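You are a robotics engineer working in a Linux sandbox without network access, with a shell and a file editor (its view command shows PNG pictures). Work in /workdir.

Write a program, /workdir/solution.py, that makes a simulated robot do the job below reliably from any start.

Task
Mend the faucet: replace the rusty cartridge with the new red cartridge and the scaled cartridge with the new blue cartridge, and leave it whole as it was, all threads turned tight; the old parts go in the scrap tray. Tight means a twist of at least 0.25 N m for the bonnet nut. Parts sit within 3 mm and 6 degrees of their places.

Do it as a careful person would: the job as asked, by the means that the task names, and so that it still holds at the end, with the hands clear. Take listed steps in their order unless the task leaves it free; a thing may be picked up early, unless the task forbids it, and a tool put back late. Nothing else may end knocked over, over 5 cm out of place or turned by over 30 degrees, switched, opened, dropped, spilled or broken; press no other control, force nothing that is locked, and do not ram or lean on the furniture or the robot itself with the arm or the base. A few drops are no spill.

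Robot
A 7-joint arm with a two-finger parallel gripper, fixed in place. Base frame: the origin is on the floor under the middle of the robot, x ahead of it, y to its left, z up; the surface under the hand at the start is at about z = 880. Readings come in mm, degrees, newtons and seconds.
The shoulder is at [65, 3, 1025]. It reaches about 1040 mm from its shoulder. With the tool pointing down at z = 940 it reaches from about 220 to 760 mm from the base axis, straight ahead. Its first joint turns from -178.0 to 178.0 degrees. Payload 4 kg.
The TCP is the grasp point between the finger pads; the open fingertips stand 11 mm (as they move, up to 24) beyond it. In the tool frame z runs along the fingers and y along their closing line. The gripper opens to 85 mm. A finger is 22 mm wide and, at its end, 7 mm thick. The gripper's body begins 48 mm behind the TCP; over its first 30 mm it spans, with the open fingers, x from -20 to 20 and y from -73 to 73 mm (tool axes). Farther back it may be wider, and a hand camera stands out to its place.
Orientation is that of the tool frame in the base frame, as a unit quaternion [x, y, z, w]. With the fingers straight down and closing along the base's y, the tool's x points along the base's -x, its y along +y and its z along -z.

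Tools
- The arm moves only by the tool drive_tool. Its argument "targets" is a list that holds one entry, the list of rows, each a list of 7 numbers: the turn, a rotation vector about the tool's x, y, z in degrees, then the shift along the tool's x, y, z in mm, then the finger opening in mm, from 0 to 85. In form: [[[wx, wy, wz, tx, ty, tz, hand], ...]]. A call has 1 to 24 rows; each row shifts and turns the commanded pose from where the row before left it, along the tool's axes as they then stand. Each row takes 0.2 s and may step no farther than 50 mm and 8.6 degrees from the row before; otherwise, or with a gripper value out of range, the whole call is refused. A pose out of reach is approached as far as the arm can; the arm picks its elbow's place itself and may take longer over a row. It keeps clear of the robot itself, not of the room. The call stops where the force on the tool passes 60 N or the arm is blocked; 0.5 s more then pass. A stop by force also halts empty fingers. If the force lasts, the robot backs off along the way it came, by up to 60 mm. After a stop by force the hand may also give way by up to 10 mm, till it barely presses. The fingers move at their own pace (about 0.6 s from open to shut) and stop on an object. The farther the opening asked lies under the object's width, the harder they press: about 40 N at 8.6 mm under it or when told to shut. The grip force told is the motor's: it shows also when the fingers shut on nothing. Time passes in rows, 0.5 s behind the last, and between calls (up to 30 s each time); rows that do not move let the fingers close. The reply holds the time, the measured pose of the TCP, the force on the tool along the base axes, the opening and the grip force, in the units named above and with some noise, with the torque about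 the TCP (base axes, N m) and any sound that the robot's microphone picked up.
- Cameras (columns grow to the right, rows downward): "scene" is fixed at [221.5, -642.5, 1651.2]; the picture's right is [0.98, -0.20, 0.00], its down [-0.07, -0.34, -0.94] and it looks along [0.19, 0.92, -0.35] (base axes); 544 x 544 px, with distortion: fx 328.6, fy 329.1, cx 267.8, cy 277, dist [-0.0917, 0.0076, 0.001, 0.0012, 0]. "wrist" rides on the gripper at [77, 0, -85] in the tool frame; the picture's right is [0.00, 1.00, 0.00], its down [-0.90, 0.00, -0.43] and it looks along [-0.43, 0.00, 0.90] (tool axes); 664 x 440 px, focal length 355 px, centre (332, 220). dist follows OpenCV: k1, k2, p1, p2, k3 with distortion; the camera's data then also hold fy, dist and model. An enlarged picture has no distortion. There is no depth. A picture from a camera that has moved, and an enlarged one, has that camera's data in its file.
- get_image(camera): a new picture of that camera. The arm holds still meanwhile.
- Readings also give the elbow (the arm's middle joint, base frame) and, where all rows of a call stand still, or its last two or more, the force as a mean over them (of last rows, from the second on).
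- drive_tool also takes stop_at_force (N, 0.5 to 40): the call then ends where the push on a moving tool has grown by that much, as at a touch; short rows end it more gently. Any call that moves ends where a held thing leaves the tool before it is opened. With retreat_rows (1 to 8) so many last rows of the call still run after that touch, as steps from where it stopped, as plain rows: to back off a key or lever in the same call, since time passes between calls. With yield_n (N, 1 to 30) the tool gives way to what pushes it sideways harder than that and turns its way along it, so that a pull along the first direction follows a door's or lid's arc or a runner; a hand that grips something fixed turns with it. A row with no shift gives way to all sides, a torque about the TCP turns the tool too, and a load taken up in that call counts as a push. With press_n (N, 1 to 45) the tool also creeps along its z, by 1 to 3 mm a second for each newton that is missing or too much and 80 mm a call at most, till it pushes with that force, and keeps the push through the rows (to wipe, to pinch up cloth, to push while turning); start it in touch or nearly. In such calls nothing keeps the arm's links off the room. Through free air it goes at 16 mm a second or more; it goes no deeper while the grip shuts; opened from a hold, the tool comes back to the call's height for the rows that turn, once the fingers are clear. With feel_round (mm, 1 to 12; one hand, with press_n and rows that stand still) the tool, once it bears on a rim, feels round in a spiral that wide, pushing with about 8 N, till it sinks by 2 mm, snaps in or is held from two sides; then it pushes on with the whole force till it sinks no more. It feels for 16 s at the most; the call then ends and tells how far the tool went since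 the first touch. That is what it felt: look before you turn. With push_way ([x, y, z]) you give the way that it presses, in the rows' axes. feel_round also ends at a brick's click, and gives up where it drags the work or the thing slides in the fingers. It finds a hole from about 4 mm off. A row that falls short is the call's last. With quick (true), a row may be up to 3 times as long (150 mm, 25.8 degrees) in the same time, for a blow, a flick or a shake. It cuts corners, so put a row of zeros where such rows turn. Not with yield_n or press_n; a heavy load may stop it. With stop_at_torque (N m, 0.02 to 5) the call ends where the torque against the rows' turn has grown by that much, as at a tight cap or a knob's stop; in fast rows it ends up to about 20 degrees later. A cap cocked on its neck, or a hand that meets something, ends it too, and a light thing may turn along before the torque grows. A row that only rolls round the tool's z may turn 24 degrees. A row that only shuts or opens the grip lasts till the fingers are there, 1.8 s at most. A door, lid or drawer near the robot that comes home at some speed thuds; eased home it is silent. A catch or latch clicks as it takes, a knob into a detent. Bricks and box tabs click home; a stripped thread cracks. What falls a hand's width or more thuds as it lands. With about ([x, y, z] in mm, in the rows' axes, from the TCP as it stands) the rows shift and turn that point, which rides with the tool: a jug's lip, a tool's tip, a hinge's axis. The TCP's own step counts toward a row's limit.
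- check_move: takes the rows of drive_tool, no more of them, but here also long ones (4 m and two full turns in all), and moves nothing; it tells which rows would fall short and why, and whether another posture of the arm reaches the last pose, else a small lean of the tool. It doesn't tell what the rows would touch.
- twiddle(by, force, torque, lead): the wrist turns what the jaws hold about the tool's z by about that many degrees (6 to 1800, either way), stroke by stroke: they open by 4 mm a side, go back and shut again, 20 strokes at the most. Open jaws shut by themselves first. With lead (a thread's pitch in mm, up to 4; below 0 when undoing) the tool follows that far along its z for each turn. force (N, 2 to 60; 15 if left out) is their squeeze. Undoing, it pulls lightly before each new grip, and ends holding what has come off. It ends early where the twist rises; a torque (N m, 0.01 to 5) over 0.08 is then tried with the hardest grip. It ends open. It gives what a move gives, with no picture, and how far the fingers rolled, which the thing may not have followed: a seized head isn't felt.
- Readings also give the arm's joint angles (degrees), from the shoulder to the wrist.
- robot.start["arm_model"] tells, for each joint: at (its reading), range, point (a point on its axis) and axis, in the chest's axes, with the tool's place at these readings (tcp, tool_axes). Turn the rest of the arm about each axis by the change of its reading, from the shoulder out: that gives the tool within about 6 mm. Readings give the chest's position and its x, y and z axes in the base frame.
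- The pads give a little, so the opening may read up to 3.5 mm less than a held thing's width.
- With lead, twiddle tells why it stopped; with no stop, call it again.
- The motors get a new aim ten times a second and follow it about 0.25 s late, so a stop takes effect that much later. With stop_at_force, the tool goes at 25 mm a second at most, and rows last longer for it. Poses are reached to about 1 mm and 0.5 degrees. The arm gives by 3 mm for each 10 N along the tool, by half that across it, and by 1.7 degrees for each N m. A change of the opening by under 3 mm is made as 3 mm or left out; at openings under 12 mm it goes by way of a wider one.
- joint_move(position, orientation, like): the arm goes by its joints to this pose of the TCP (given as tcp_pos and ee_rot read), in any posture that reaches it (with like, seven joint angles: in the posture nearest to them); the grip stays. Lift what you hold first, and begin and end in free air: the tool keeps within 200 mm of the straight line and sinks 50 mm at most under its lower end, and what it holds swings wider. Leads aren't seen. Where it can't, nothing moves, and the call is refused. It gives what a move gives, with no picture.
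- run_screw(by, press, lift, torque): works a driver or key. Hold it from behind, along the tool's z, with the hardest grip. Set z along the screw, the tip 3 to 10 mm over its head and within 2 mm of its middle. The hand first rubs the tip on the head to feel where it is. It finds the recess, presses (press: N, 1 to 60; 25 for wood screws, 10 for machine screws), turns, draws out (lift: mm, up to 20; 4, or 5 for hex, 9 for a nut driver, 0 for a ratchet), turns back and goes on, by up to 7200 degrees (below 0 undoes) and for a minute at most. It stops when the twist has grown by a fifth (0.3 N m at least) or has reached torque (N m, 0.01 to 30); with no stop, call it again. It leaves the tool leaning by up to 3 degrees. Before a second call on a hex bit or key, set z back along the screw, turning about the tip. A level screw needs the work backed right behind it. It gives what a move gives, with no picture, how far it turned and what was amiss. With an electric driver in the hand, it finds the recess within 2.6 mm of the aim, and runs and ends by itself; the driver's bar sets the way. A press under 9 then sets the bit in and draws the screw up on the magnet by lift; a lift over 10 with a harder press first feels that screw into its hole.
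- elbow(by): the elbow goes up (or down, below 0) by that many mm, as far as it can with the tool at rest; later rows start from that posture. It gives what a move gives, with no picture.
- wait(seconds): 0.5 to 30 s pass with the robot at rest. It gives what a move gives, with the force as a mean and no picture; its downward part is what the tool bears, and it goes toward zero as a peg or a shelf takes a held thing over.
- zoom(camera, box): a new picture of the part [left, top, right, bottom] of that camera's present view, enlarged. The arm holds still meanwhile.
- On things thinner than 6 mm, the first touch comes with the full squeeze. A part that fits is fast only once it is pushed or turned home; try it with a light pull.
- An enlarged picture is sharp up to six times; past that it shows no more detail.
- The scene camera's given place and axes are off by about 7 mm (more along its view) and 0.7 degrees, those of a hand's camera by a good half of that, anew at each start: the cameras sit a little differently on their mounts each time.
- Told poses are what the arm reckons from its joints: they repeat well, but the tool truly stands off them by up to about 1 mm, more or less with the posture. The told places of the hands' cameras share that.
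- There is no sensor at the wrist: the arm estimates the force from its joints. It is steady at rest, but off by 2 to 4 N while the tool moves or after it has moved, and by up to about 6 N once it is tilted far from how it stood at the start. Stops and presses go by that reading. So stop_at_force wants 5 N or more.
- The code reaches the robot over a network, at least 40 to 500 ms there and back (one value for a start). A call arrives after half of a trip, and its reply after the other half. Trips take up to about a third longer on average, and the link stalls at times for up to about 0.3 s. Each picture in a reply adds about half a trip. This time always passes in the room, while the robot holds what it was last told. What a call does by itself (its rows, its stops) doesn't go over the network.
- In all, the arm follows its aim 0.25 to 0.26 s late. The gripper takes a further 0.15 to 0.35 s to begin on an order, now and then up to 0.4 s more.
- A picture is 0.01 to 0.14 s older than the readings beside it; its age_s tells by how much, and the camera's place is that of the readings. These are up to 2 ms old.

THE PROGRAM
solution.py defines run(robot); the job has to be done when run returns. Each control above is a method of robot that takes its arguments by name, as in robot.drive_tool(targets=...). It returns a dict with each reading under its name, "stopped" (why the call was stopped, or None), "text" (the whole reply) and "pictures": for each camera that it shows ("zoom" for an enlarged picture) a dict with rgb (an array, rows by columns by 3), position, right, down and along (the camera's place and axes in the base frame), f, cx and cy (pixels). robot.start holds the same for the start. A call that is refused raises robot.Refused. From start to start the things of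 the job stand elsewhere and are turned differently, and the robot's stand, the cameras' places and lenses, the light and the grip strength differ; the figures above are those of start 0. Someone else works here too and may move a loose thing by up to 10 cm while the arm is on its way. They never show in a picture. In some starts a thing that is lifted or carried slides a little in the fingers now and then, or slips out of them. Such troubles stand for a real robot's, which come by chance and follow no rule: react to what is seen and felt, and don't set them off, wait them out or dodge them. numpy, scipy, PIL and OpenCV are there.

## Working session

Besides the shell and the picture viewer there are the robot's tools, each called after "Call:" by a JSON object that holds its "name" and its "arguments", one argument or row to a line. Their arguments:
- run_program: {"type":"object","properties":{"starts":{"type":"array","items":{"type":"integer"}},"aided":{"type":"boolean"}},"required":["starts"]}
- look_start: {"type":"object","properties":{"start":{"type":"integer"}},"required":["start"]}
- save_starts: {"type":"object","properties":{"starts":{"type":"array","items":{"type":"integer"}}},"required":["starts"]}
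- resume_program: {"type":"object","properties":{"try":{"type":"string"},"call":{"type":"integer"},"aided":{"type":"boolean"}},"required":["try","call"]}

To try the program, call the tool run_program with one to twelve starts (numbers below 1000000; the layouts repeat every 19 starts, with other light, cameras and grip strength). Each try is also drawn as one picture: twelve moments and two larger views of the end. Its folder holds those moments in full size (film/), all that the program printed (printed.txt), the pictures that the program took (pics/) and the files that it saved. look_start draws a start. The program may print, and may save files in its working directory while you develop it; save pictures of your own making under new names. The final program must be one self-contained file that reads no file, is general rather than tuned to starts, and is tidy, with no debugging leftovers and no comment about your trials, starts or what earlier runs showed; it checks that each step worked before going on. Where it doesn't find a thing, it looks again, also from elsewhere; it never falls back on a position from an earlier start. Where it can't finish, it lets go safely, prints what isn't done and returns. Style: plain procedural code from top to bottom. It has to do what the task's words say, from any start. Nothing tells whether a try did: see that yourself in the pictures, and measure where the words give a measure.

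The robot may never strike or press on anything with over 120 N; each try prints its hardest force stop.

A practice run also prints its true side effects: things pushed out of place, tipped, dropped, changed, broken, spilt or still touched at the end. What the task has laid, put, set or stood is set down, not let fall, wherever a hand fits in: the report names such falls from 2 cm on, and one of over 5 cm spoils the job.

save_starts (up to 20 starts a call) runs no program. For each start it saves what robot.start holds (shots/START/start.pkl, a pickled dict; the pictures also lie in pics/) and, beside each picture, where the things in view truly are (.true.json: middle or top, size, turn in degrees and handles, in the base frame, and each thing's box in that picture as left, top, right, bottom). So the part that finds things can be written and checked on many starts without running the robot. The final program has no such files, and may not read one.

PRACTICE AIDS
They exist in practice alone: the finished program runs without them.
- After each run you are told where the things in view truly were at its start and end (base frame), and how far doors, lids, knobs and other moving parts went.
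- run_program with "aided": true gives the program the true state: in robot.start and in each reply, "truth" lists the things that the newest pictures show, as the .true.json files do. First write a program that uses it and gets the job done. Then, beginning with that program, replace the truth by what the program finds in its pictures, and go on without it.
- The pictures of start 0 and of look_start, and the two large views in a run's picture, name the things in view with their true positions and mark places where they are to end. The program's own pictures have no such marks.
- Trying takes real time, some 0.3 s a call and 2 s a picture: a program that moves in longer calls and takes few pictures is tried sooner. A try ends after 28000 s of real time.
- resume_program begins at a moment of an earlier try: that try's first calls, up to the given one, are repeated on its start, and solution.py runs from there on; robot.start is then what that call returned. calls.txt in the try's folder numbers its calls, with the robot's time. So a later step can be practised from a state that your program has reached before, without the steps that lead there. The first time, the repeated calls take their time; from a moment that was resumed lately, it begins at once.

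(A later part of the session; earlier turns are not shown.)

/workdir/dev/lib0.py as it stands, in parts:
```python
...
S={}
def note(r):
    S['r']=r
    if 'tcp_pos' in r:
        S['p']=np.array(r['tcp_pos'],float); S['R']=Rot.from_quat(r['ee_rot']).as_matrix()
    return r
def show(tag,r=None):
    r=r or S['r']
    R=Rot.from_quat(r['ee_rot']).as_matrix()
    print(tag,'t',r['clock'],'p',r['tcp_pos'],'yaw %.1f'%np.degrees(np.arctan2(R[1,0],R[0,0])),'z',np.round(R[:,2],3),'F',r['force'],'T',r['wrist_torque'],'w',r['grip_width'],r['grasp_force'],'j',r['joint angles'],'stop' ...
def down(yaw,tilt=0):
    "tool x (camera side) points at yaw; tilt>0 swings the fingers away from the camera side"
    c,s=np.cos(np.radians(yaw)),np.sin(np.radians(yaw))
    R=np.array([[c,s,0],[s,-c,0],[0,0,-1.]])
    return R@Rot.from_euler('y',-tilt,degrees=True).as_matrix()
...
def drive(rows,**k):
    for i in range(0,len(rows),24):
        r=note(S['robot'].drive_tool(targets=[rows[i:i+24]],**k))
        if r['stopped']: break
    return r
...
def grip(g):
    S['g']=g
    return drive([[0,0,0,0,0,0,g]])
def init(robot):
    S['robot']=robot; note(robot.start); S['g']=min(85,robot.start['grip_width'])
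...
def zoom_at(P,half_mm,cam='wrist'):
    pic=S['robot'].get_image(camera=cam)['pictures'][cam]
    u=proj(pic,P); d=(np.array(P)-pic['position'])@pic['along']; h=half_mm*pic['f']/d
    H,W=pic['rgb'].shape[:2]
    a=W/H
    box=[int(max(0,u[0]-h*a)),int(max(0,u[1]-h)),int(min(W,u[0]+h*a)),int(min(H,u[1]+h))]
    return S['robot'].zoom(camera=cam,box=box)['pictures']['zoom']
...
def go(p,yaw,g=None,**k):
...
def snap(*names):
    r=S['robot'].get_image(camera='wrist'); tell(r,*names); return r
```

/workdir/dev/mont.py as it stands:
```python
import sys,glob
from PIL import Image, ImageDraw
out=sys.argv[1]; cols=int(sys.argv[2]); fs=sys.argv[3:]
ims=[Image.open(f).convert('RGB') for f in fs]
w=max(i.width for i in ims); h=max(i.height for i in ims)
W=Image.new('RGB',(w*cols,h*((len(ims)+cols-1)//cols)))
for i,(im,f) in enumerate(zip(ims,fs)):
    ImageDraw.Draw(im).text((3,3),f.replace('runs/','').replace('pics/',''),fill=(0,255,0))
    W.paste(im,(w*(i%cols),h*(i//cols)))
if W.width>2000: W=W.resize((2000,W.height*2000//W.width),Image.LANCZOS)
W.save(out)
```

Call:
{"name": "resume_program", "arguments": {
  "try": "004_start0",
  "call": 38,
  "aided": true
}}

```text
start 0: the program ran to its end; ended at 511 s after 144 calls; force stops 0; side effects: none; picture: runs/005_start0/film.png
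truly, at the start (base frame, mm): red cartridge middle [368.0, 52.0, 915.0], turned 35.0 degrees; blue cartridge middle [291.0, 80.0, 915.0], turned 96.0 degrees; bonnet nut middle [532.0, 175.0, 970.0], turned -180.0 degrees; hot lever handle middle [553.0, 175.0, 1009.0], turned -180.0 degrees; bonnet nut middle [328.0, 175.0, 970.0], turned -180.0 degrees; cold lever handle middle [307.0, 175.0, 1009.0], turned -180.0 degrees; faucet scrap top [717.0, 168.0, 884.0], turned -172.0 degrees; faucet stand middle [430.0, 190.0, 985.0], turned -180.0 degrees; copper pipe piece middle [377.0, -100.0, 887.0], turned 94.0 degrees; copper pipe piece middle [308.0, -120.0, 887.0], turned 83.0 degrees; tool battery middle [545.0, -125.0, 910.0], turned -17.0 degrees
truly, at the end (base frame, mm): red cartridge middle [368.0, 52.0, 915.0], turned 35.0 degrees; blue cartridge middle [291.0, 80.0, 915.0], turned 96.0 degrees; bonnet nut middle [532.0, 175.0, 974.0], turned 15.0 degrees; hot lever handle middle [502.0, 20.0, 894.0], turned -180.0 degrees; bonnet nut middle [328.0, 175.0, 970.0], turned -180.0 degrees; cold lever handle middle [307.0, 175.0, 1009.0], turned 180.0 degrees; rusty cartridge middle [532.0, 175.0, 979.0], turned 180.0 degrees; faucet scrap top [717.0, 168.0, 884.0], turned -172.0 degrees; faucet stand middle [430.0, 190.0, 985.0], turned 180.0 degrees; scrap tray middle [717.0, 168.0, 895.0], turned -172.0 degrees; copper coupling middle [746.0, -25.0, 896.0], turned 25.0 degrees; tool battery middle [545.0, -125.0, 910.0], turned -17.0 degrees; copper pipe piece middle [377.0, -100.0, 887.0], turned 94.0 degrees; tool battery middle [670.0, -150.0, 910.0], turned 9.0 degrees; copper pipe piece middle [308.0, -120.0, 887.0], turned 83.0 degrees; thread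 tape spool middle [847.0, -39.0, 888.0], turned 63.0 degrees
.0] -170.0 0 [961.0, 987.0]
      bonnet nut [328.0, 175.0, 970.0] -180.0 0 [957.0, 983.0]
tw t 473.9 p [531.5, 174.1, 999.1] yaw 30.1 z [-0.003 -0.003 -1.   ] F [0.9, 1.9, 1.4] T [-0.31, 0.22, -0.1] w 63.1 0.1 j [15.2, 29.0, -8.2, 77.0, 4.2, 74.5, 6.6] stop None
    ['fingers rolled: -90.0', 'strokes: 2']
      bonnet nut [532.0, 175.0, 974.0] -76.0 0 [961.0, 987.0]
      bonnet nut [328.0, 175.0, 970.0] -180.0 0 [957.0, 983.0]
tw t 488.8 p [531.0, 175.0, 1000.9] yaw 30.0 z [ 0.004  0.001 -1.   ] F [1.8, 1.7, -1.7] T [-0.16, 0.49, -0.12] w 61.9 0.2 j [15.2, 28.6, -8.2, 77.3, 4.0, 74.2, 6.5] stop None
    ['fingers rolled: -90.0', 'strokes: 2']
      bonnet nut [532.0, 175.0, 974.0] 15.0 0 [961.0, 987.0]
      bonnet nut [328.0, 175.0, 970.0] -180.0 0 [957.0, 983.0]
up t 491.2 p [532.0, 174.8, 1060.0] yaw 0.3 z [ 0.002 -0.002 -1.   ] F [1.8, 0.4, -0.7] T [-0.02, 0.3, -0.01] w 0.0 32.3 j [19.4, 26.9, -1.6, 68.7, 0.9, 84.3, -20.6] stop None
      bonnet nut [532.0, 175.0, 974.0] 15.0 0 [961.0, 987.0]
      bonnet nut [328.0, 175.0, 970.0] -180.0 0 [957.0, 983.0]
low t 496.5 p [499.7, 74.0, 914.1] yaw 0.3 z [-0.002 -0.008 -1.   ] F [4.3, 3.5, -0.7] T [-0.4, 0.69, 0.0] w 0.0 31.5 j [9.4, 26.5, -0.3, 98.0, 0.6, 55.7, -9.7] stop None
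touch t 498.9 p [499.7, 74.1, 904.1] yaw 0.3 z [-0.002 -0.008 -1.   ] F [3.1, 1.7, 0.2] T [-0.28, 0.55, 0.03] w 0.0 32.1 j [9.4, 27.3, -0.3, 98.8, 0.6, 54.0, -9.7] stop stopped in row 9: the force on the tool changed by as much as was asked; the commanded pose now lies on the row's line, as far along as the tool got
open t 500.3 p [499.8, 74.0, 904.0] yaw 0.3 z [-0.002 -0.008 -1.   ] F [3.0, 1.4, 0.1] T [-0.15, 0.5, 0.03] w 60.4 0.0 j [9.4, 27.3, -0.3, 98.9, 0.6, 54.0, -9.7] stop None
      bonnet nut [532.0, 175.0, 974.0] 15.0 0 [961.0, 987.0]
      bonnet nut [328.0, 175.0, 970.0] -180.0 0 [957.0, 983.0]
      red cartridge [368.0, 52.0, 915.0] 35.0 0 [880.0, 949.0]
      blue cartridge [291.0, 80.0, 915.0] 96.0 0 [880.0, 949.0]
      bonnet nut [532.0, 175.0, 974.0] 15.0 0 [961.0, 987.0]
      bonnet nut [328.0, 175.0, 970.0] -180.0 0 [957.0, 983.0]
      rusty cartridge [532.0, 175.0, 979.0] 180.0 0 [944.0, 1013.0]
      red cartridge [368.0, 52.0, 915.0] 35.0 0 [880.0, 949.0]
      blue cartridge [291.0, 80.0, 915.0] 96.0 0 [880.0, 949.0]
      bonnet nut [532.0, 175.0, 974.0] 15.0 0 [961.0, 987.0]
      bonnet nut [328.0, 175.0, 970.0] -180.0 0 [957.0, 983.0]
      rusty cartridge [532.0, 175.0, 979.0] 180.0 0 [944.0, 1013.0]
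```

```bash
cd /workdir; grep -v -e "red cart" -e "blue cart" -e "cold lever" -e "328.0" runs/005_start0/printed.txt | cut -c1-200| head -70
```

```text
start t 43.6 p [532.8, 174.9, 980.9] yaw 0.1 z [-0.006 -0.    -1.   ] F [-0.8, 2.6, -1.4] T [-0.35, -0.1, -0.01] w 60.4 0.1 j [27.2, 29.6, 11.5, 79.4, -6.0, 71.9, -15.1] stop None
tw t 60.0 p [531.2, 174.6, 981.5] yaw 30.1 z [-0.003  0.01  -1.   ] F [2.4, 1.6, 0.2] T [-0.16, 0.38, -0.03] w 64.0 0.1 j [19.3, 29.1, -0.9, 79.7, -0.1, 71.1, 10.0] stop None
    ['fingers rolled: -90.0', 'strokes: 2']
      bonnet nut [532.0, 175.0, 970.0] -90.0 0 [957.0, 983.0]
tw t 74.5 p [530.8, 174.5, 982.5] yaw 29.9 z [-0.002 -0.001 -1.   ] F [2.3, 1.3, -1.9] T [-0.18, 0.46, -0.01] w 64.0 0.0 j [17.4, 29.3, -4.6, 79.4, 2.4, 71.5, 7.8] stop None
    ['fingers rolled: -90.0', 'strokes: 2']
      bonnet nut [532.0, 175.0, 971.0] 0.0 0 [958.0, 984.0]
tw t 89.4 p [531.3, 174.7, 983.3] yaw 29.8 z [-0.002 -0.001 -1.   ] F [1.7, 0.5, -2.0] T [-0.03, 0.37, 0.06] w 64.0 0.0 j [16.9, 29.4, -5.3, 79.2, 2.8, 71.7, 7.3] stop None
    ['fingers rolled: -90.0', 'strokes: 2']
      bonnet nut [532.0, 175.0, 971.0] 90.0 0 [958.0, 984.0]
tw t 104.0 p [530.9, 174.3, 983.9] yaw 30.0 z [-0.001 -0.002 -1.   ] F [1.1, 2.0, -0.3] T [-0.26, 0.22, 0.09] w 64.0 0.1 j [16.6, 29.3, -5.9, 79.3, 3.2, 71.7, 7.2] stop None
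    ['fingers rolled: -90.0', 'strokes: 2']
      bonnet nut [532.0, 175.0, 971.0] 180.0 0 [958.0, 984.0]
tw t 118.6 p [531.1, 174.4, 984.3] yaw 29.9 z [-0.002 -0.001 -1.   ] F [2.1, 1.0, -2.9] T [-0.03, 0.31, -0.05] w 64.0 0.0 j [16.3, 29.4, -6.4, 79.0, 3.3, 72.0, 6.9] stop None
    ['fingers rolled: -90.0', 'strokes: 2']
      bonnet nut [532.0, 175.0, 972.0] -90.0 0 [959.0, 985.0]
tw t 133.3 p [530.9, 174.4, 984.9] yaw 30.0 z [ 0.  0. -1.] F [2.2, 2.7, -0.8] T [-0.38, 0.36, -0.06] w 64.0 0.0 j [15.9, 29.2, -6.9, 79.2, 3.5, 71.8, 7.0] stop None
    ['fingers rolled: -90.0', 'strokes: 2']
      bonnet nut [532.0, 175.0, 972.0] 0.0 0 [959.0, 985.0]
tw t 148.0 p [531.1, 174.4, 985.6] yaw 29.7 z [ 0.  0. -1.] F [2.2, 1.7, -1.6] T [-0.26, 0.41, -0.04] w 64.0 0.2 j [15.8, 29.3, -7.1, 78.9, 3.6, 72.0, 6.6] stop None
    ['fingers rolled: -90.0', 'strokes: 2']
      bonnet nut [532.0, 175.0, 972.0] 90.0 0 [959.0, 985.0]
tw t 162.6 p [531.6, 174.9, 986.5] yaw 29.5 z [-0.001 -0.002 -1.   ] F [2.3, 1.3, -1.6] T [-0.1, 0.42, 0.03] w 64.0 0.1 j [15.8, 29.4, -7.3, 78.6, 3.9, 72.4, 6.2] stop None
    ['fingers rolled: -90.0', 'strokes: 2']
      bonnet nut [532.0, 175.0, 973.0] 180.0 0 [960.0, 986.0]
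tw t 177.2 p [531.2, 174.6, 986.7] yaw 30.3 z [-0.002  0.001 -1.   ] F [0.2, 0.2, -1.8] T [0.01, 0.09, -0.05] w 64.0 0.1 j [15.3, 29.4, -7.7, 78.7, 3.8, 72.3, 7.0] stop None
    ['fingers rolled: -90.0', 'strokes: 2']
      bonnet nut [532.0, 175.0, 973.0] -90.0 0 [960.0, 986.0]
tw t 192.1 p [531.3, 174.3, 987.5] yaw 29.9 z [-0.001 -0.004 -1.   ] F [2.0, 3.2, -0.8] T [-0.32, 0.32, 0.0] w 64.0 0.0 j [15.6, 29.4, -7.7, 78.5, 4.1, 72.5, 6.3] stop None
    ['fingers rolled: -90.0', 'strokes: 2']
      bonnet nut [532.0, 175.0, 973.0] 0.0 0 [960.0, 987.0]
tw t 207.1 p [530.8, 174.3, 988.2] yaw 30.0 z [ 0.001 -0.004 -1.   ] F [1.0, 2.1, -1.1] T [-0.19, 0.19, 0.1] w 64.0 0.2 j [15.5, 29.1, -7.8, 78.8, 4.2, 72.3, 6.4] stop None
    ['fingers rolled: -90.0', 'strokes: 2']
      bonnet nut [532.0, 175.0, 974.0] 90.0 0 [961.0, 987.0]
tw t 221.9 p [530.7, 174.2, 988.7] yaw 30.1 z [-0.002  0.008 -1.   ] F [1.0, 1.2, -0.6] T [-0.07, 0.28, -0.02] w 64.0 0.1 j [14.9, 29.1, -8.1, 78.7, 3.7, 72.4, 7.0] stop None
    ['fingers rolled: -90.0', 'strokes: 2']
      bonnet nut [532.0, 175.0, 974.0] -179.0 0 [961.0, 987.0]
tw t 236.7 p [531.3, 174.7, 989.5] yaw 30.0 z [-0.001  0.004 -1.   ] F [-1.2, 0.8, -0.3] T [-0.02, -0.09, 0.01] w 64.0 0.0 j [15.1, 29.2, -8.1, 78.4, 3.9, 72.7, 6.6] stop None
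    ['fingers rolled: -90.0', 'strokes: 2']
      bonnet nut [532.0, 175.0, 974.0] -85.0 0 [961.0, 987.0]
tw t 251.4 p [531.6, 174.5, 990.0] yaw 30.1 z [-0.002 -0.001 -1.   ] F [1.3, 1.6, -0.2] T [-0.16, 0.33, -0.01] w 64.0 0.0 j [15.3, 29.3, -8.1, 78.2, 4.2, 72.9, 6.5] stop None
    ['fingers rolled: -90.0', 'strokes: 2']
      bonnet nut [532.0, 175.0, 974.0] 6.0 0 [961.0, 987.0]
tw t 266.0 p [531.3, 174.9, 990.4] yaw 29.9 z [ 0.001 -0.004 -1.   ] F [0.7, 1.7, -1.1] T [-0.11, 0.19, 0.0] w 64.0 0.1 j [15.5, 29.2, -8.0, 78.3, 4.3, 72.8, 6.2] stop None
    ['fingers rolled: -90.0', 'strokes: 2']
      bonnet nut [532.0, 175.0, 974.0] 96.0 0 [961.0, 987.0]
tw t 280.9 p [531.7, 174.9, 990.9] yaw 29.9 z [-0.004 -0.001 -1.   ] F [0.8, 0.9, -1.9] T [-0.14, 0.2, -0.01] w 64.0 0.0 j [15.3, 29.4, -8.1, 77.9, 4.1, 73.2, 6.3] stop None
    ['fingers rolled: -90.0', 'strokes: 2']
      bonnet nut [532.0, 175.0, 974.0] -175.0 0 [961.0, 987.0]
tw t 295.4 p [531.3, 174.7, 991.4] yaw 30.0 z [ 0.001 -0.004 -1.   ] F [1.8, 1.8, -1.2] T [-0.2, 0.34, 0.07] w 64.0 0.0 j [15.4, 29.1, -8.1, 78.2, 4.3, 72.9, 6.3] stop None
    ['fingers rolled: -90.0', 'strokes: 2']
      bonnet nut [532.0, 175.0, 974.0] -85.0 0 [961.0, 987.0]
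tw t 310.4 p [531.6, 174.7, 992.8] yaw 29.9 z [-0.002  0.001 -1.   ] F [0.9, 2.5, -1.9] T [-0.31, 0.19, 0.04] w 64.0 0.1 j [15.2, 29.2, -8.2, 77.8, 4.1, 73.4, 6.4] stop None
    ['fingers rolled: -90.0', 'strokes: 2']
      bonnet nut [532.0, 175.0, 974.0] 6.0 0 [961.0, 987.0]
tw t 324.9 p [531.4, 175.0, 994.6] yaw 29.9 z [ 0.003 -0.005 -1.   ] F [2.1, 1.5, -1.2] T [-0.15, 0.35, -0.02] w 64.0 0.1 j [15.4, 29.0, -8.1, 77.8, 4.3, 73.4, 6.2] stop None
    ['fingers rolled: -90.0', 'strokes: 2']
      bonnet nut [532.0, 175.0, 974.0] 96.0 0 [961.0, 987.0]
tw t 339.5 p [531.7, 174.9, 995.0] yaw 30.0 z [-0.002  0.001 -1.   ] F [2.6, 1.2, -1.9] T [-0.12, 0.48, -0.05] w 64.0 0.0 j [15.2, 29.1, -8.2, 77.6, 4.1, 73.6, 6.4] stop None
    ['fingers rolled: -90.0', 'strokes: 2']
      bonnet nut [532.0, 175.0, 974.0] -174.0 0 [961.0, 987.0]
tw t 354.4 p [531.5, 175.0, 995.4] yaw 30.0 z [-0.001 -0.002 -1.   ] F [3.2, 0.7, -1.7] T [-0.15, 0.61, 0.05] w 64.0 0.0 j [15.3, 29.1, -8.1, 77.5, 4.2, 73.8, 6.3] stop None
    ['fingers rolled: -90.0', 'strokes: 2']
      bonnet nut [532.0, 175.0, 974.0] -84.0 0 [961.0, 987.0]
tw t 369.3 p [531.5, 175.2, 996.1] yaw 30.1 z [-0.004 -0.001 -1.   ] F [1.6, 1.3, 0.2] T [-0.1, 0.4, -0.07] w 64.0 0.1 j [15.2, 29.1, -8.3, 77.4, 4.2, 73.9, 6.4] stop None
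    ['fingers rolled: -90.0', 'strokes: 2']
      bonnet nut [532.0, 175.0, 974.0] 7.0 0 [961.0, 987.0]
tw t 383.9 p [531.8, 174.7, 996.3] yaw 30.1 z [ 0.005 -0.003 -1.   ] F [1.7, 1.8, -0.8] T [-0.3, 0.34, 0.03] w 64.0 0.0 j [15.3, 28.8, -8.2, 77.8, 4.4, 73.5, 6.4] stop None
    ['fingers rolled: -90.0', 'strokes: 2']
      bonnet nut [532.0, 175.0, 974.0] 96.0 0 [961.0, 987.0]
```

```bash
cd /workdir; cat >> dev/lib0.py <<'E'
def roll(deg,dz=0,step=20,g=None,**k):
    "deg>0: counter-clockwise from above; dz>0: up"
    n=int(np.ceil(abs(deg)/step))
    return drive([[0,0,-deg/n,0,0,-dz/n,S['g'] if g is None else g]]*n,**k)
E
cat > dev/e4.py <<'E'
def run(robot):
    init(robot); show('start'); S['g']=60
    V=np.array([532.,175.])
    z=980.5
    go([*V,z],-60,56); go([*V,z],-60,56); show('at')
    grip(0); show('grip')
    for k in range(8):
        roll(1.5); show('creep')
    for k in range(9):
        go([*V,z],-60,56); go([*V,z],-60,56); show('at')
        grip(0); show('grip')
        roll(120,0.5); show('rolled'); z+=0.5
        snap('nut')
        if k>=6:
            drive([[0,0,0,0,0,-2,0]]*2); show('pull')
            if S['p'][2]>z+2.5: break
            drive([[0,0,0,0,0,2,0]]*2)
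        grip(56)
    S['g']=0
    drive([[0,0,0,0,0,-10,0]]*7); show('up'); snap('nut','rusty'); 
    go([*V,1060],0); show('up'); snap('nut'); zoom_at([*V,1055],40)
    P=np.array([500,75.])
    go([*P,1060],0); go([*P,915],0); show('low')
    drive([[0,0,0,0,0,2,0]]*12,stop_at_force=6); show('touch')
    grip(60); show('open'); go([*P,1000],0); snap('nut'); zoom_at([*P,900],50)
    go([*P,1060],0); go([*V,1060],0,60); go([*V,1030],0); snap('nut','rusty'); zoom_at([*V,980],40)
    go([*V,1030],-90); snap('nut','rusty'); zoom_at([*V,980],40)
    go([*V,1002],0,30);go([*V,1002],0,30); show('at'); grip(0); show('grip'); snap('rusty')
    for i in range(8):
        drive([[0,0,0,0,0,-3,0]]); show('pull')
    go([*V,1060],0); show('up'); snap('rusty'); zoom_at([*V,1040],40)
    T=np.array([700,168.])
    go([*T,1060],0); go([*T,955],0); show('low')
    drive([[0,0,0,0,0,2,0]]*12,stop_at_force=6); show('touch')
    grip(40); go([*T,1060],0); snap('rusty'); 
    go([*V,1060],0,60); go([*V,1020],0); snap('nut','rusty'); zoom_at([*V,960],30)
    go([*V,1020],-90); snap('nut','rusty'); zoom_at([*V,960],30)
    go([V[0]-60,V[1],1130],0); zoom_at([*V,960],30)
E
cat dev/lib0.py dev/e4.py > solution.py
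```

```text
(no output)
```

Call:
{"name": "resume_program", "arguments": {
  "try": "004_start0",
  "call": 38,
  "aided": true
}}

```text
start 0: the program ran to its end; ended at 213 s after 127 calls; force stops 0; side effects: none; picture: runs/006_start0/film.png
truly, at the start (base frame, mm): red cartridge middle [368.0, 52.0, 915.0], turned 35.0 degrees; blue cartridge middle [291.0, 80.0, 915.0], turned 96.0 degrees; bonnet nut middle [532.0, 175.0, 970.0], turned -180.0 degrees; hot lever handle middle [553.0, 175.0, 1009.0], turned -180.0 degrees; bonnet nut middle [328.0, 175.0, 970.0], turned -180.0 degrees; cold lever handle middle [307.0, 175.0, 1009.0], turned -180.0 degrees; faucet scrap top [717.0, 168.0, 884.0], turned -172.0 degrees; faucet stand middle [430.0, 190.0, 985.0], turned -180.0 degrees; copper pipe piece middle [377.0, -100.0, 887.0], turned 94.0 degrees; copper pipe piece middle [308.0, -120.0, 887.0], turned 83.0 degrees; tool battery middle [545.0, -125.0, 910.0], turned -17.0 degrees
truly, at the end (base frame, mm): red cartridge middle [368.0, 52.0, 915.0], turned 35.0 degrees; blue cartridge middle [291.0, 80.0, 915.0], turned 96.0 degrees; bonnet nut middle [501.0, 76.0, 893.0], turned 127.0 degrees; hot lever handle middle [502.0, 20.0, 894.0], turned -180.0 degrees; bonnet nut middle [328.0, 175.0, 970.0], turned 180.0 degrees; cold lever handle middle [307.0, 175.0, 1009.0], turned 180.0 degrees; rusty cartridge middle [699.0, 168.0, 919.0], turned -180.0 degrees; scaled cartridge middle [328.0, 175.0, 979.0], turned 180.0 degrees; faucet scrap top [717.0, 168.0, 884.0], turned -172.0 degrees; faucet stand middle [430.0, 190.0, 985.0], turned 180.0 degrees; scrap tray middle [717.0, 168.0, 895.0], turned -172.0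 degrees; copper pipe piece middle [377.0, -100.0, 887.0], turned 94.0 degrees; tool battery middle [545.0, -125.0, 910.0], turned -17.0 degrees; copper coupling middle [746.0, -25.0, 896.0], turned 25.0 degrees; copper pipe piece middle [308.0, -120.0, 887.0], turned 83.0 degrees; tool battery middle [670.0, -150.0, 910.0], turned 9.0 degrees
54.8] stop None
pull t 185.7 p [532.2, 174.7, 1008.1] yaw -0.1 z [ 0.002  0.002 -1.   ] F [0.9, 0.6, -1.9] T [-0.1, 0.25, -0.04] w 9.6 39.8 j [-14.2, 47.3, -75.0, 74.8, 45.3, 89.5, -54.6] stop None
pull t 186.6 p [532.5, 174.9, 1011.0] yaw -0.1 z [ 0.002  0.002 -1.   ] F [1.2, 1.7, -2.5] T [-0.28, 0.34, -0.1] w 9.6 39.9 j [-14.1, 47.1, -75.0, 74.4, 45.1, 89.9, -54.5] stop None
pull t 187.5 p [532.0, 174.7, 1013.7] yaw -0.1 z [ 0.002  0.002 -1.   ] F [2.0, 1.2, -2.1] T [-0.18, 0.48, -0.06] w 9.6 39.4 j [-14.1, 46.9, -75.0, 74.0, 44.9, 90.2, -54.3] stop None
pull t 188.3 p [532.2, 174.9, 1017.1] yaw -0.1 z [ 0.002 -0.    -1.   ] F [1.6, 0.5, -1.7] T [-0.21, 0.43, -0.02] w 9.6 40.2 j [-13.9, 46.7, -75.0, 73.5, 44.7, 90.7, -54.1] stop None
pull t 189.2 p [532.2, 174.6, 1020.0] yaw -0.1 z [ 0.002 -0.    -1.   ] F [2.5, 0.2, -1.5] T [-0.15, 0.41, -0.05] w 9.6 39.4 j [-13.8, 46.5, -75.0, 73.2, 44.6, 91.0, -53.9] stop None
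pull t 190.1 p [532.5, 174.8, 1022.7] yaw -0.1 z [ 0.002  0.002 -1.   ] F [3.1, 1.7, -1.8] T [-0.27, 0.43, -0.09] w 9.6 40.0 j [-13.8, 46.3, -75.0, 72.8, 44.4, 91.3, -53.7] stop None
pull t 190.9 p [532.3, 175.1, 1026.1] yaw -0.1 z [ 0.002  0.002 -1.   ] F [1.9, 2.5, -2.3] T [-0.21, 0.37, -0.09] w 9.6 39.7 j [-13.7, 46.1, -75.1, 72.3, 44.2, 91.7, -53.5] stop None
up t 191.8 p [530.9, 175.4, 1060.2] yaw -0.0 z [ 0.002  0.004 -1.   ] F [2.0, 2.5, -1.3] T [-0.34, 0.35, -0.08] w 9.6 40.0 j [-12.7, 44.8, -76.4, 67.4, 43.6, 96.7, -52.0] stop None
      rusty cartridge [530.0, 176.0, 1036.0] -180.0 0 [1001.0, 1071.0]
low t 196.2 p [700.1, 167.9, 954.6] yaw -0.1 z [-0.002 -0.004 -1.   ] F [1.0, 1.3, -1.3] T [-0.22, 0.28, 0.01] w 9.6 40.0 j [2.0, 64.9, -65.6, 32.2, 56.8, 99.3, -31.5] stop None
touch t 198.7 p [700.5, 166.9, 943.2] yaw -0.1 z [-0.004 -0.004 -1.   ] F [2.2, 0.6, -0.2] T [-0.12, 0.47, -0.05] w 9.6 39.5 j [1.3, 65.3, -65.2, 34.0, 56.4, 97.9, -32.2] stop stopped in row 9: the force on the tool changed by as much as was asked; the commanded pose now lies on the row's line, as far along as the tool got
      rusty cartridge [699.0, 168.0, 919.0] -180.0 0 [884.0, 953.0]
      bonnet nut [501.0, 76.0, 893.0] 127.0 0 [880.0, 906.0]
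      bonnet nut [328.0, 175.0, 970.0] 180.0 0 [957.0, 983.0]
      rusty cartridge [699.0, 168.0, 919.0] -180.0 0 [884.0, 953.0]
      bonnet nut [501.0, 76.0, 893.0] 127.0 0 [880.0, 906.0]
      bonnet nut [328.0, 175.0, 970.0] 180.0 0 [957.0, 983.0]
      rusty cartridge [699.0, 168.0, 919.0] -180.0 0 [884.0, 953.0]
```

```bash
cd /workdir; grep -v -e "red cart" -e "blue cart" -e "cold lever" -e "328.0" -e creep runs/006_start0/printed.txt | cut -c1-200| head -64; ls runs/006_start0/pics/*.png | tr '\n' ' '; python3 dev/mont.py v/z.png 3 $(ls runs/006_start0/pics/*zoom.png | tail -n 9)
```

```text
start t 43.6 p [532.9, 175.3, 980.7] yaw 0.1 z [-0.006 -0.    -1.   ] F [-0.8, 2.6, -1.4] T [-0.35, -0.1, -0.01] w 60.4 0.0 j [27.2, 29.6, 11.5, 79.4, -6.0, 71.9, -15.1] stop None
at t 47.0 p [531.5, 175.9, 981.0] yaw -59.7 z [-0.    -0.004 -1.   ] F [0.6, 1.9, 0.1] T [-0.2, 0.0, 0.0] w 56.4 0.2 j [35.6, 30.3, 25.0, 80.1, -12.7, 72.5, -69.6] stop None
grip t 48.9 p [530.7, 175.4, 981.2] yaw -59.7 z [-0.002 -0.003 -1.   ] F [-0.8, 2.8, -0.4] T [-0.47, 0.37, -0.09] w 42.8 39.9 j [35.6, 30.2, 25.0, 80.2, -12.7, 72.5, -69.6] stop None
at t 59.1 p [532.1, 174.7, 980.9] yaw -60.0 z [-0.004  0.    -1.   ] F [2.7, 1.4, -0.4] T [-0.12, 0.44, 0.03] w 55.9 0.0 j [35.1, 30.3, 24.7, 80.0, -12.8, 72.6, -69.5] stop None
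grip t 60.9 p [531.7, 174.2, 981.1] yaw -60.0 z [-0.004  0.    -1.   ] F [1.2, -1.0, 1.1] T [-0.34, 0.77, 0.07] w 42.8 39.6 j [35.1, 30.3, 24.7, 80.1, -12.8, 72.7, -69.5] stop None
rolled t 63.0 p [531.6, 175.1, 981.3] yaw 60.0 z [ 0.002 -0.003 -1.   ] F [-2.9, 2.4, -1.0] T [-0.06, -0.13, -0.1] w 42.8 39.8 j [-12.5, 44.5, -65.8, 78.2, 40.4, 82.3, 8.2] stop None
      bonnet nut [532.0, 175.0, 970.0] -59.0 0 [957.0, 983.0]
at t 69.0 p [532.2, 175.4, 981.0] yaw -59.7 z [ 0.003 -0.002 -1.   ] F [0.7, 1.7, 0.1] T [-0.21, 0.21, 0.06] w 55.9 0.0 j [-0.4, 33.9, -35.9, 78.6, 20.1, 73.8, -96.2] stop None
grip t 70.8 p [531.0, 174.3, 981.0] yaw -59.9 z [-0.002 -0.003 -1.   ] F [-1.3, 0.7, -0.6] T [-0.33, 0.47, -0.07] w 42.8 39.6 j [-0.5, 34.0, -35.9, 78.6, 20.0, 74.0, -96.2] stop None
rolled t 73.3 p [531.1, 174.4, 981.4] yaw 60.1 z [ 0.    -0.004 -1.   ] F [-3.3, -0.7, -1.8] T [0.0, 0.13, -0.07] w 42.8 39.5 j [-15.2, 52.1, -79.8, 78.0, 51.1, 89.7, 0.9] stop None
      bonnet nut [532.0, 175.0, 971.0] 61.0 0 [958.0, 984.0]
at t 80.0 p [532.3, 176.0, 981.7] yaw -60.0 z [ 0.     0.004 -1.   ] F [2.1, -0.5, -1.4] T [0.26, 0.39, -0.01] w 55.9 0.0 j [-8.3, 39.1, -52.8, 78.1, 30.7, 77.6, -104.6] stop None
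grip t 81.7 p [531.4, 174.3, 982.2] yaw -60.1 z [-0.006 -0.003 -1.   ] F [-1.6, -0.7, -0.2] T [0.07, 0.32, -0.03] w 42.8 40.2 j [-8.1, 39.0, -52.6, 77.8, 30.7, 78.2, -104.5] stop None
rolled t 84.3 p [531.3, 174.6, 982.6] yaw 59.7 z [ 0.001 -0.006 -1.   ] F [-3.3, -1.3, 1.7] T [-0.05, -0.1, -0.03] w 42.8 39.5 j [-15.2, 52.8, -81.3, 77.8, 52.2, 90.8, 0.0] stop None
      bonnet nut [532.0, 175.0, 971.0] -179.0 0 [958.0, 984.0]
at t 90.8 p [532.8, 174.8, 981.6] yaw -59.8 z [-0.004  0.    -1.   ] F [1.5, 2.9, -0.3] T [-0.29, 0.2, -0.02] w 55.9 0.1 j [-8.9, 39.9, -54.5, 77.8, 32.1, 78.6, -105.3] stop None
grip t 92.5 p [531.0, 174.6, 981.3] yaw -59.9 z [-0.    -0.004 -1.   ] F [-2.7, 0.0, 2.1] T [-0.17, 0.09, 0.1] w 42.8 40.0 j [-8.8, 39.6, -54.4, 78.3, 32.2, 78.2, -105.6] stop None
rolled t 95.1 p [531.1, 174.4, 981.8] yaw 60.1 z [ 0.  0. -1.] F [-3.4, 0.4, 0.2] T [-0.29, 0.16, -0.06] w 42.8 39.8 j [-15.7, 53.9, -83.0, 78.1, 53.3, 91.5, -0.6] stop None
      bonnet nut [532.0, 175.0, 972.0] -59.0 0 [959.0, 985.0]
at t 101.8 p [531.9, 174.4, 982.9] yaw -59.8 z [-0.001 -0.002 -1.   ] F [1.4, 2.3, -0.7] T [-0.26, 0.27, -0.13] w 55.9 0.0 j [-9.4, 40.1, -55.8, 77.9, 32.9, 79.0, -106.0] stop None
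grip t 103.5 p [531.1, 174.4, 983.2] yaw -59.8 z [-0.002 -0.003 -1.   ] F [0.4, 1.6, 1.3] T [-0.03, -0.15, -0.12] w 42.8 39.7 j [-9.3, 40.1, -55.7, 77.9, 32.9, 79.1, -106.0] stop None
rolled t 106.1 p [531.1, 174.3, 983.7] yaw 60.0 z [ 0.002  0.001 -1.   ] F [2.7, 1.5, -0.5] T [0.11, 0.46, -0.02] w 42.8 39.4 j [-15.8, 54.4, -84.3, 78.1, 54.1, 92.2, -1.2] stop None
      bonnet nut [532.0, 175.0, 972.0] 61.0 0 [959.0, 985.0]
at t 112.2 p [532.5, 175.6, 983.3] yaw -60.0 z [-0.002 -0.003 -1.   ] F [0.6, 0.5, -2.3] T [0.01, 0.1, 0.07] w 55.9 0.0 j [-10.0, 41.2, -58.2, 77.6, 34.8, 80.0, -107.5] stop None
grip t 114.1 p [531.1, 174.5, 983.1] yaw -60.0 z [-0.004  0.    -1.   ] F [-4.3, -2.3, 0.1] T [0.2, -0.25, 0.11] w 42.8 39.8 j [-10.4, 41.1, -58.4, 77.8, 34.5, 79.9, -107.3] stop None
rolled t 116.7 p [531.1, 174.2, 983.5] yaw 59.7 z [-0.002 -0.004 -1.   ] F [-0.7, -1.7, -2.3] T [-0.25, 0.38, -0.04] w 42.8 39.7 j [-15.6, 55.7, -86.1, 77.7, 55.6, 93.9, -2.2] stop None
      bonnet nut [532.0, 175.0, 973.0] -180.0 0 [960.0, 986.0]
at t 123.2 p [532.2, 174.3, 982.7] yaw -59.5 z [ 0.     0.004 -1.   ] F [2.0, 2.4, -2.1] T [-0.32, 0.37, -0.03] w 55.9 0.1 j [-11.3, 41.8, -60.2, 78.1, 35.8, 80.0, -107.8] stop None
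grip t 125.0 p [531.5, 173.7, 983.2] yaw -59.7 z [-0.006  0.001 -1.   ] F [-1.6, 1.4, -0.4] T [-0.42, 0.33, -0.07] w 42.8 39.8 j [-11.0, 41.8, -60.0, 77.8, 35.6, 80.4, -108.0] stop None
rolled t 127.5 p [531.5, 174.7, 983.6] yaw 60.5 z [-0.002 -0.001 -1.   ] F [-2.2, 3.1, -0.3] T [-0.7, 0.31, -0.07] w 42.8 39.7 j [-15.6, 56.7, -87.7, 77.6, 56.9, 95.0, -2.3] stop None
      bonnet nut [532.0, 175.0, 973.0] -59.0 0 [960.0, 986.0]
pull t 128.9 p [531.5, 174.7, 983.7] yaw 60.5 z [-0.002 -0.001 -1.   ] F [-1.6, 3.6, -7.8] T [-0.65, 0.17, -0.07] w 42.8 39.6 j [-15.6, 56.6, -87.7, 77.7, 56.9, 94.9, -2.3] stop None
at t 136.4 p [532.1, 175.3, 984.2] yaw -59.8 z [-0.006  0.001 -1.   ] F [2.0, 1.6, -0.3] T [-0.23, 0.34, 0.01] w 55.9 0.1 j [-11.3, 42.7, -61.7, 77.3, 36.8, 81.5, -108.9] stop None
grip t 138.1 p [530.9, 174.5, 984.1] yaw -59.9 z [-0.009  0.001 -1.   ] F [-1.5, -0.3, -0.7] T [-0.36, 0.42, -0.01] w 42.8 39.4 j [-11.4, 42.6, -61.7, 77.5, 36.7, 81.4, -108.8] stop None
rolled t 140.7 p [530.9, 174.0, 984.5] yaw 59.9 z [-0.    -0.007 -1.   ] F [-2.8, 1.6, -0.3] T [-0.71, -0.09, -0.12] w 42.8 39.5 j [-15.4, 57.5, -89.0, 77.5, 58.0, 96.2, -3.6] stop None
      bonnet nut [532.0, 175.0, 974.0] 61.0 0 [961.0, 987.0]
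pull t 142.0 p [530.9, 174.0, 984.6] yaw 60.1 z [-0.002 -0.008 -1.   ] F [-2.5, 2.2, -7.2] T [-0.69, -0.13, -0.08] w 42.8 38.8 j [-15.5, 57.4, -89.0, 77.5, 57.9, 96.2, -3.3] stop None
at t 149.1 p [531.8, 175.2, 984.5] yaw -59.7 z [ 0. -0. -1.] F [1.8, 1.7, -0.6] T [-0.23, 0.31, -0.06] w 55.9 0.0 j [-12.2, 43.7, -64.5, 77.7, 39.1, 82.2, -110.5] stop None
grip t 150.8 p [531.1, 174.6, 984.6] yaw -59.7 z [-0.004  0.    -1.   ] F [0.0, 1.6, -0.6] T [-0.25, 0.46, -0.07] w 42.8 39.4 j [-12.3, 43.8, -64.6, 77.6, 38.8, 82.4, -110.2] stop None
rolled t 153.5 p [531.5, 174.0, 985.3] yaw 60.5 z [-0.004  0.002 -1.   ] F [-0.1, 0.4, -0.2] T [-0.25, 0.45, -0.01] w 42.8 39.6 j [-15.7, 58.5, -90.7, 77.4, 59.0, 97.1, -3.5] stop None
      bonnet nut [532.0, 175.0, 974.0] -179.0 0 [961.0, 988.0]
pull t 154.8 p [531.7, 174.5, 988.7] yaw 60.3 z [-0.002  0.003 -1.   ] F [2.4, -0.6, -2.5] T [-0.04, 0.39, 0.0] w 42.8 39.7 j [-15.6, 58.2, -90.8, 77.1, 58.8, 97.3, -3.4] stop None
up t 156.8 p [531.4, 174.6, 1058.9] yaw 60.3 z [-0.     0.004 -1.   ] F [0.3, 1.6, -3.3] T [-0.21, 0.25, -0.02] w 42.8 39.1 j [-13.5, 51.6, -89.3, 67.4, 53.5, 103.2, 2.2] stop None
      bonnet nut [532.0, 176.0, 1048.0] -179.0 0 [1035.0, 1061.0]
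      rusty cartridge [531.0, 174.0, 979.0] -180.0 0 [944.0, 1013.0]
up t 159.4 p [532.3, 175.3, 1059.3] yaw 0.1 z [ 0.    -0.004 -1.   ] F [1.9, 2.9, -1.2] T [-0.41, 0.39, -0.08] w 42.8 39.7 j [-12.2, 45.1, -76.4, 67.0, 44.1, 97.2, -52.0] stop None
      bonnet nut [533.0, 176.0, 1049.0] 121.0 0 [1036.0, 1062.0]
low t 163.2 p [499.6, 75.1, 915.1] yaw 0.3 z [-0.004  0.006 -1.   ] F [2.3, 2.4, -0.2] T [-0.19, 0.4, 0.08] w 42.8 38.3 j [-31.9, 50.5, -76.7, 96.3, 50.4, 75.6, -54.2] stop None
touch t 165.5 p [499.8, 75.2, 904.2] yaw 0.2 z [-0.004  0.006 -1.   ] F [0.7, 1.6, 2.4] T [-0.21, 0.28, 0.08] w 42.8 38.4 j [-31.5, 51.0, -75.5, 97.2, 51.2, 74.1, -54.7] stop stopped in row 8: the for
open t 166.8 p [499.9, 75.2, 904.3] yaw 0.2 z [-0.004  0.006 -1.   ] F [1.1, 1.7, 2.0] T [-0.19, 0.27, 0.1] w 59.5 0.1 j [-31.5, 51.0, -75.5, 97.2, 51.2, 74.1, -54.7] stop None
      bonnet nut [501.0, 76.0, 893.0] 127.0 0 [880.0, 906.0]
      bonnet nut [501.0, 76.0, 893.0] 127.0 0 [880.0, 906.0]
      rusty cartridge [531.0, 174.0, 979.0] -180.0 0 [944.0, 1013.0]
      bonnet nut [501.0, 76.0, 893.0] 127.0 0 [880.0, 906.0]
      rusty cartridge [531.0, 174.0, 979.0] -180.0 0 [944.0, 1013.0]
at t 182.5 p [532.1, 175.2, 1002.1] yaw -0.0 z [ 0.002  0.002 -1.   ] F [0.3, 0.2, 0.0] T [0.04, 0.2, 0.01] w 29.5 0.0 j [-14.3, 47.7, -75.0, 75.5, 45.6, 88.8, -55.0] stop None
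grip t 183.7 p [532.2, 174.8, 1002.9] yaw -0.1 z [ 0.002 -0.    -1.   ] F [1.2, 0.6, 1.3] T [-0.19, 0.3, -0.06] w 9.6 39.8 j [-14.2, 47.6, -74.9, 75.4, 45.6, 89.0, -55.0] stop None
      rusty cartridge [531.0, 175.0, 979.0] -180.0 0 [944.0, 1013.0]
pull t 184.8 p [532.0, 174.7, 1004.5] yaw -0.1 z [ 0.002  0.002 -1.   ] F [1.4, 1.2, -1.7] T [-0.13, 0.33, -0.03] w 9.6 39.8 j [-14.3, 47.5, -75.0, 75.2, 45.4, 89.2, -54.8] stop None
pull t 185.7 p [532.2, 174.7, 1008.1] yaw -0.1 z [ 0.002  0.002 -1.   ] F [0.9, 0.6, -1.9] T [-0.1, 0.25, -0.04] w 9.6 39.8 j [-14.2, 47.3, -75.0, 74.8, 45.3, 89.5, -54.6] stop None
pull t 186.6 p [532.5, 174.9, 1011.0] yaw -0.1 z [ 0.002  0.002 -1.   ] F [1.2, 1.7, -2.5] T [-0.28, 0.34, -0.1] w 9.6 39.9 j [-14.1, 47.1, -75.0, 74.4, 45.1, 89.9, -54.5] stop None
pull t 187.5 p [532.0, 174.7, 1013.7] yaw -0.1 z [ 0.002  0.002 -1.   ] F [2.0, 1.2, -2.1] T [-0.18, 0.48, -0.06] w 9.6 39.4 j [-14.1, 46.9, -75.0, 74.0, 44.9, 90.2, -54.3] stop None
pull t 188.3 p [532.2, 174.9, 1017.1] yaw -0.1 z [ 0.002 -0.    -1.   ] F [1.6, 0.5, -1.7] T [-0.21, 0.43, -0.02] w 9.6 40.2 j [-13.9, 46.7, -75.0, 73.5, 44.7, 90.7, -54.1] stop None
pull t 189.2 p [532.2, 174.6, 1020.0] yaw -0.1 z [ 0.002 -0.    -1.   ] F [2.5, 0.2, -1.5] T [-0.15, 0.41, -0.05] w 9.6 39.4 j [-13.8, 46.5, -75.0, 73.2, 44.6, 91.0, -53.9] stop None
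runs/006_start0/pics/047_wrist.png runs/006_start0/pics/066_wrist.png runs/006_start0/pics/074_wrist.png runs/006_start0/pics/082_wrist.png runs/006_start0/pics/090_wrist.png runs/006_start0/pics/097_wrist.png runs/006_start0/pics/105_wrist.png runs/006_start0/pics/113_wrist.png runs/006_start0/pics/123_wrist.png runs/006_start0/pics/132_wrist.png runs/006_start0/pics/136_wrist.png runs/006_start0/pics/138_wrist.png runs/006_start0/pics/139_wrist.png runs/006_start0/pics/140_zoom.png runs/006_start0/pics/147_wrist.png runs/006_start0/pics/148_wrist.png runs/006_start0/pics/149_zoom.png runs/006_start0/pics/153_wrist.png runs/006_start0/pics/154_wrist.png runs/006_start0/pics/156_zoom.png runs/006_start0/pics/158_wrist.png runs/006_start0/pics/159_wrist.png runs/006_start0/pics/160_zoom.png runs/006_start0/pics/165_wrist.png runs/006_start0/pics/175_wrist.png runs/006_start0/pics/176_wrist.png runs/006_start0/pics/177_zoom.png runs/006_start0/pics/184_wrist.png runs/006_start0/pics/188_wrist.png runs/006_start0/pics/189_wrist.png runs/006_start0/pics/190_zoom.png runs/006_start0/pics/192_wrist.png runs/006_start0/pics/193_wrist.png runs/006_start0/pics/194_zoom.png runs/006_start0/pics/196_wrist.png runs/006_start0/pics/197_zoom.png 
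```

View /workdir/v/z.png

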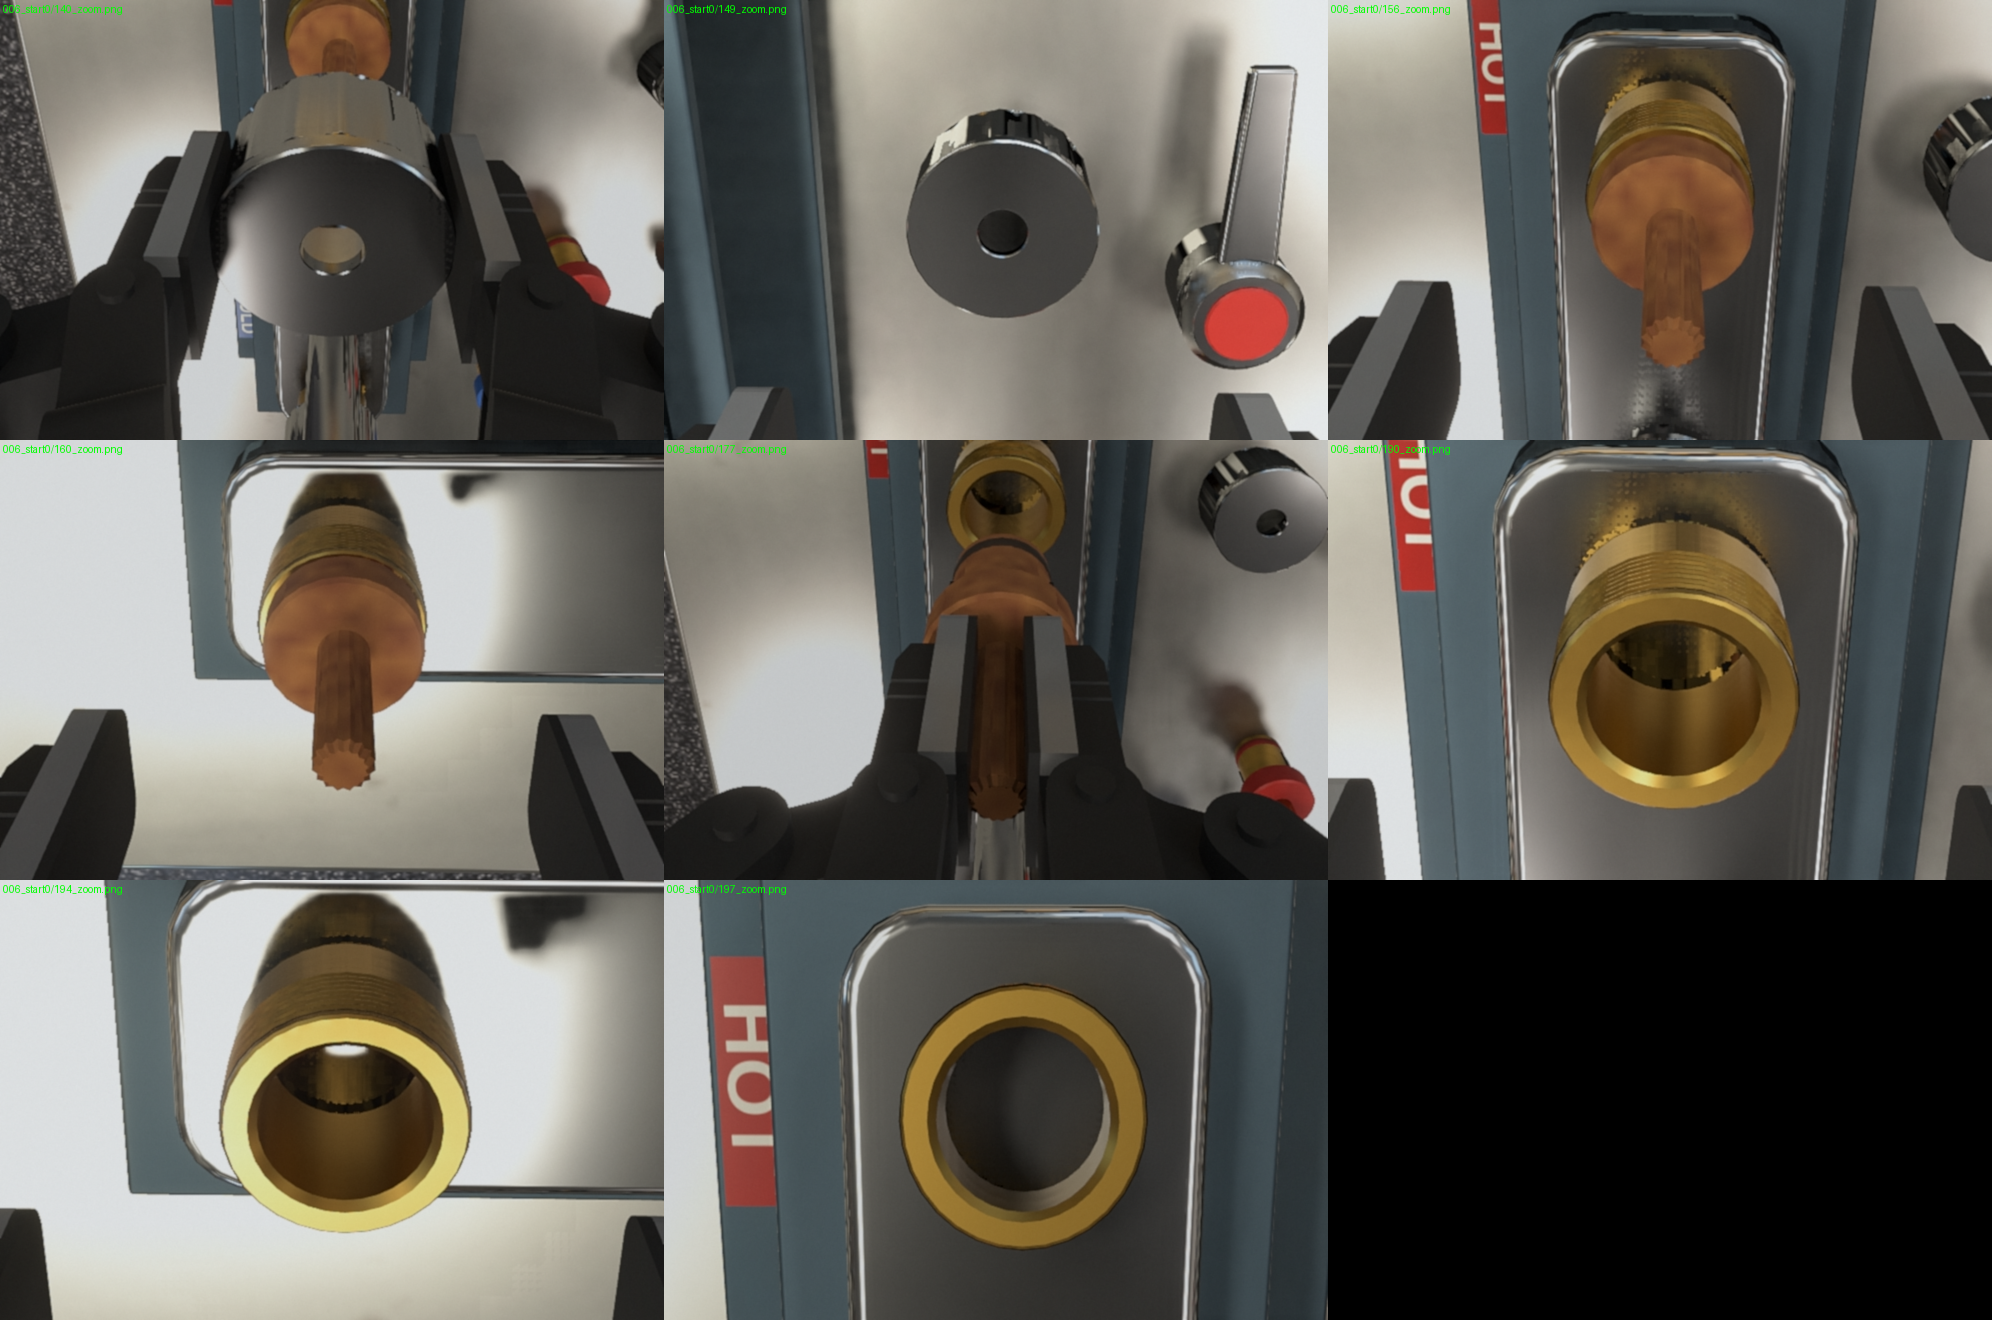

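```bash
cd /workdir; cat > dev/e5.py <<'E'
def run(robot):
    init(robot); show('start'); S['g']=30
    V=np.array([531.5,174.7])
    r=note(robot.joint_move(position=[400,60,1130],orientation=list(Rot.from_matrix(down(35)).as_quat()),like=[10,10,0,75,0,95,25])); show('jm')
    C=np.array([368,52.])
    go([*C,1000],35,30); snap('red'); zoom_at([*C,920],40)
    go([*C,936],35);go([*C,936],35); show('at'); grip(0); show('grip'); snap('red')
    go([*C,1060],35); snap('red'); zoom_at([*C,1040],40)
    go([*V,1060],0); go([*V,1030],0); go([*V,1030],0); show('over'); snap('red');zoom_at([*V,990],40)
    for i in range(5):
        drive([[0,0,0,0,0,2,0]]*4,stop_at_force=6); show('ins'); snap('red')
        if S['r']['stopped']: break
    grip(30); show('open'); snap('red')
    go([*V,1060],0,56); snap('red'); zoom_at([*V,980],40)
    P=np.array([500.5,75.5])
    go([*P,1060],0); go([*P,904.5],0);go([*P,904.5],0); grip(0); show('grip')
    go([*P,1060],0); go([*V,1060],60); go([*V,1042],60); go([*V,1042],60); show('over'); snap('nut');zoom_at([*V,1020],40)
    for i in range(8):
        drive([[0,0,0,0,0,2,0]]*5,stop_at_force=6); show('ins'); snap('nut','red')
        if S['r']['stopped']: break
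    roll(-120,-0.5,12,press_n=5); show('rolled'); snap('nut','red')
    z=S['p'][2]
    for k in range(10):
        grip(56); roll(120,0,12); go([*V,z],60); grip(0); show('grip')
        roll(-120,-0.5,12,stop_at_torque=0.3); show('rolled'); snap('nut','red'); z-=.5
        if S['r']['stopped']: break
    print(S['r']['text'])
    for k in range(6):
        drive([[0,0,0,0,0,0,0]]*3); show('rest')
        roll(-0.5); show('more'); snap('nut','red')
E
cat dev/lib0.py dev/e5.py > solution.py
```

```text
(no output)
```

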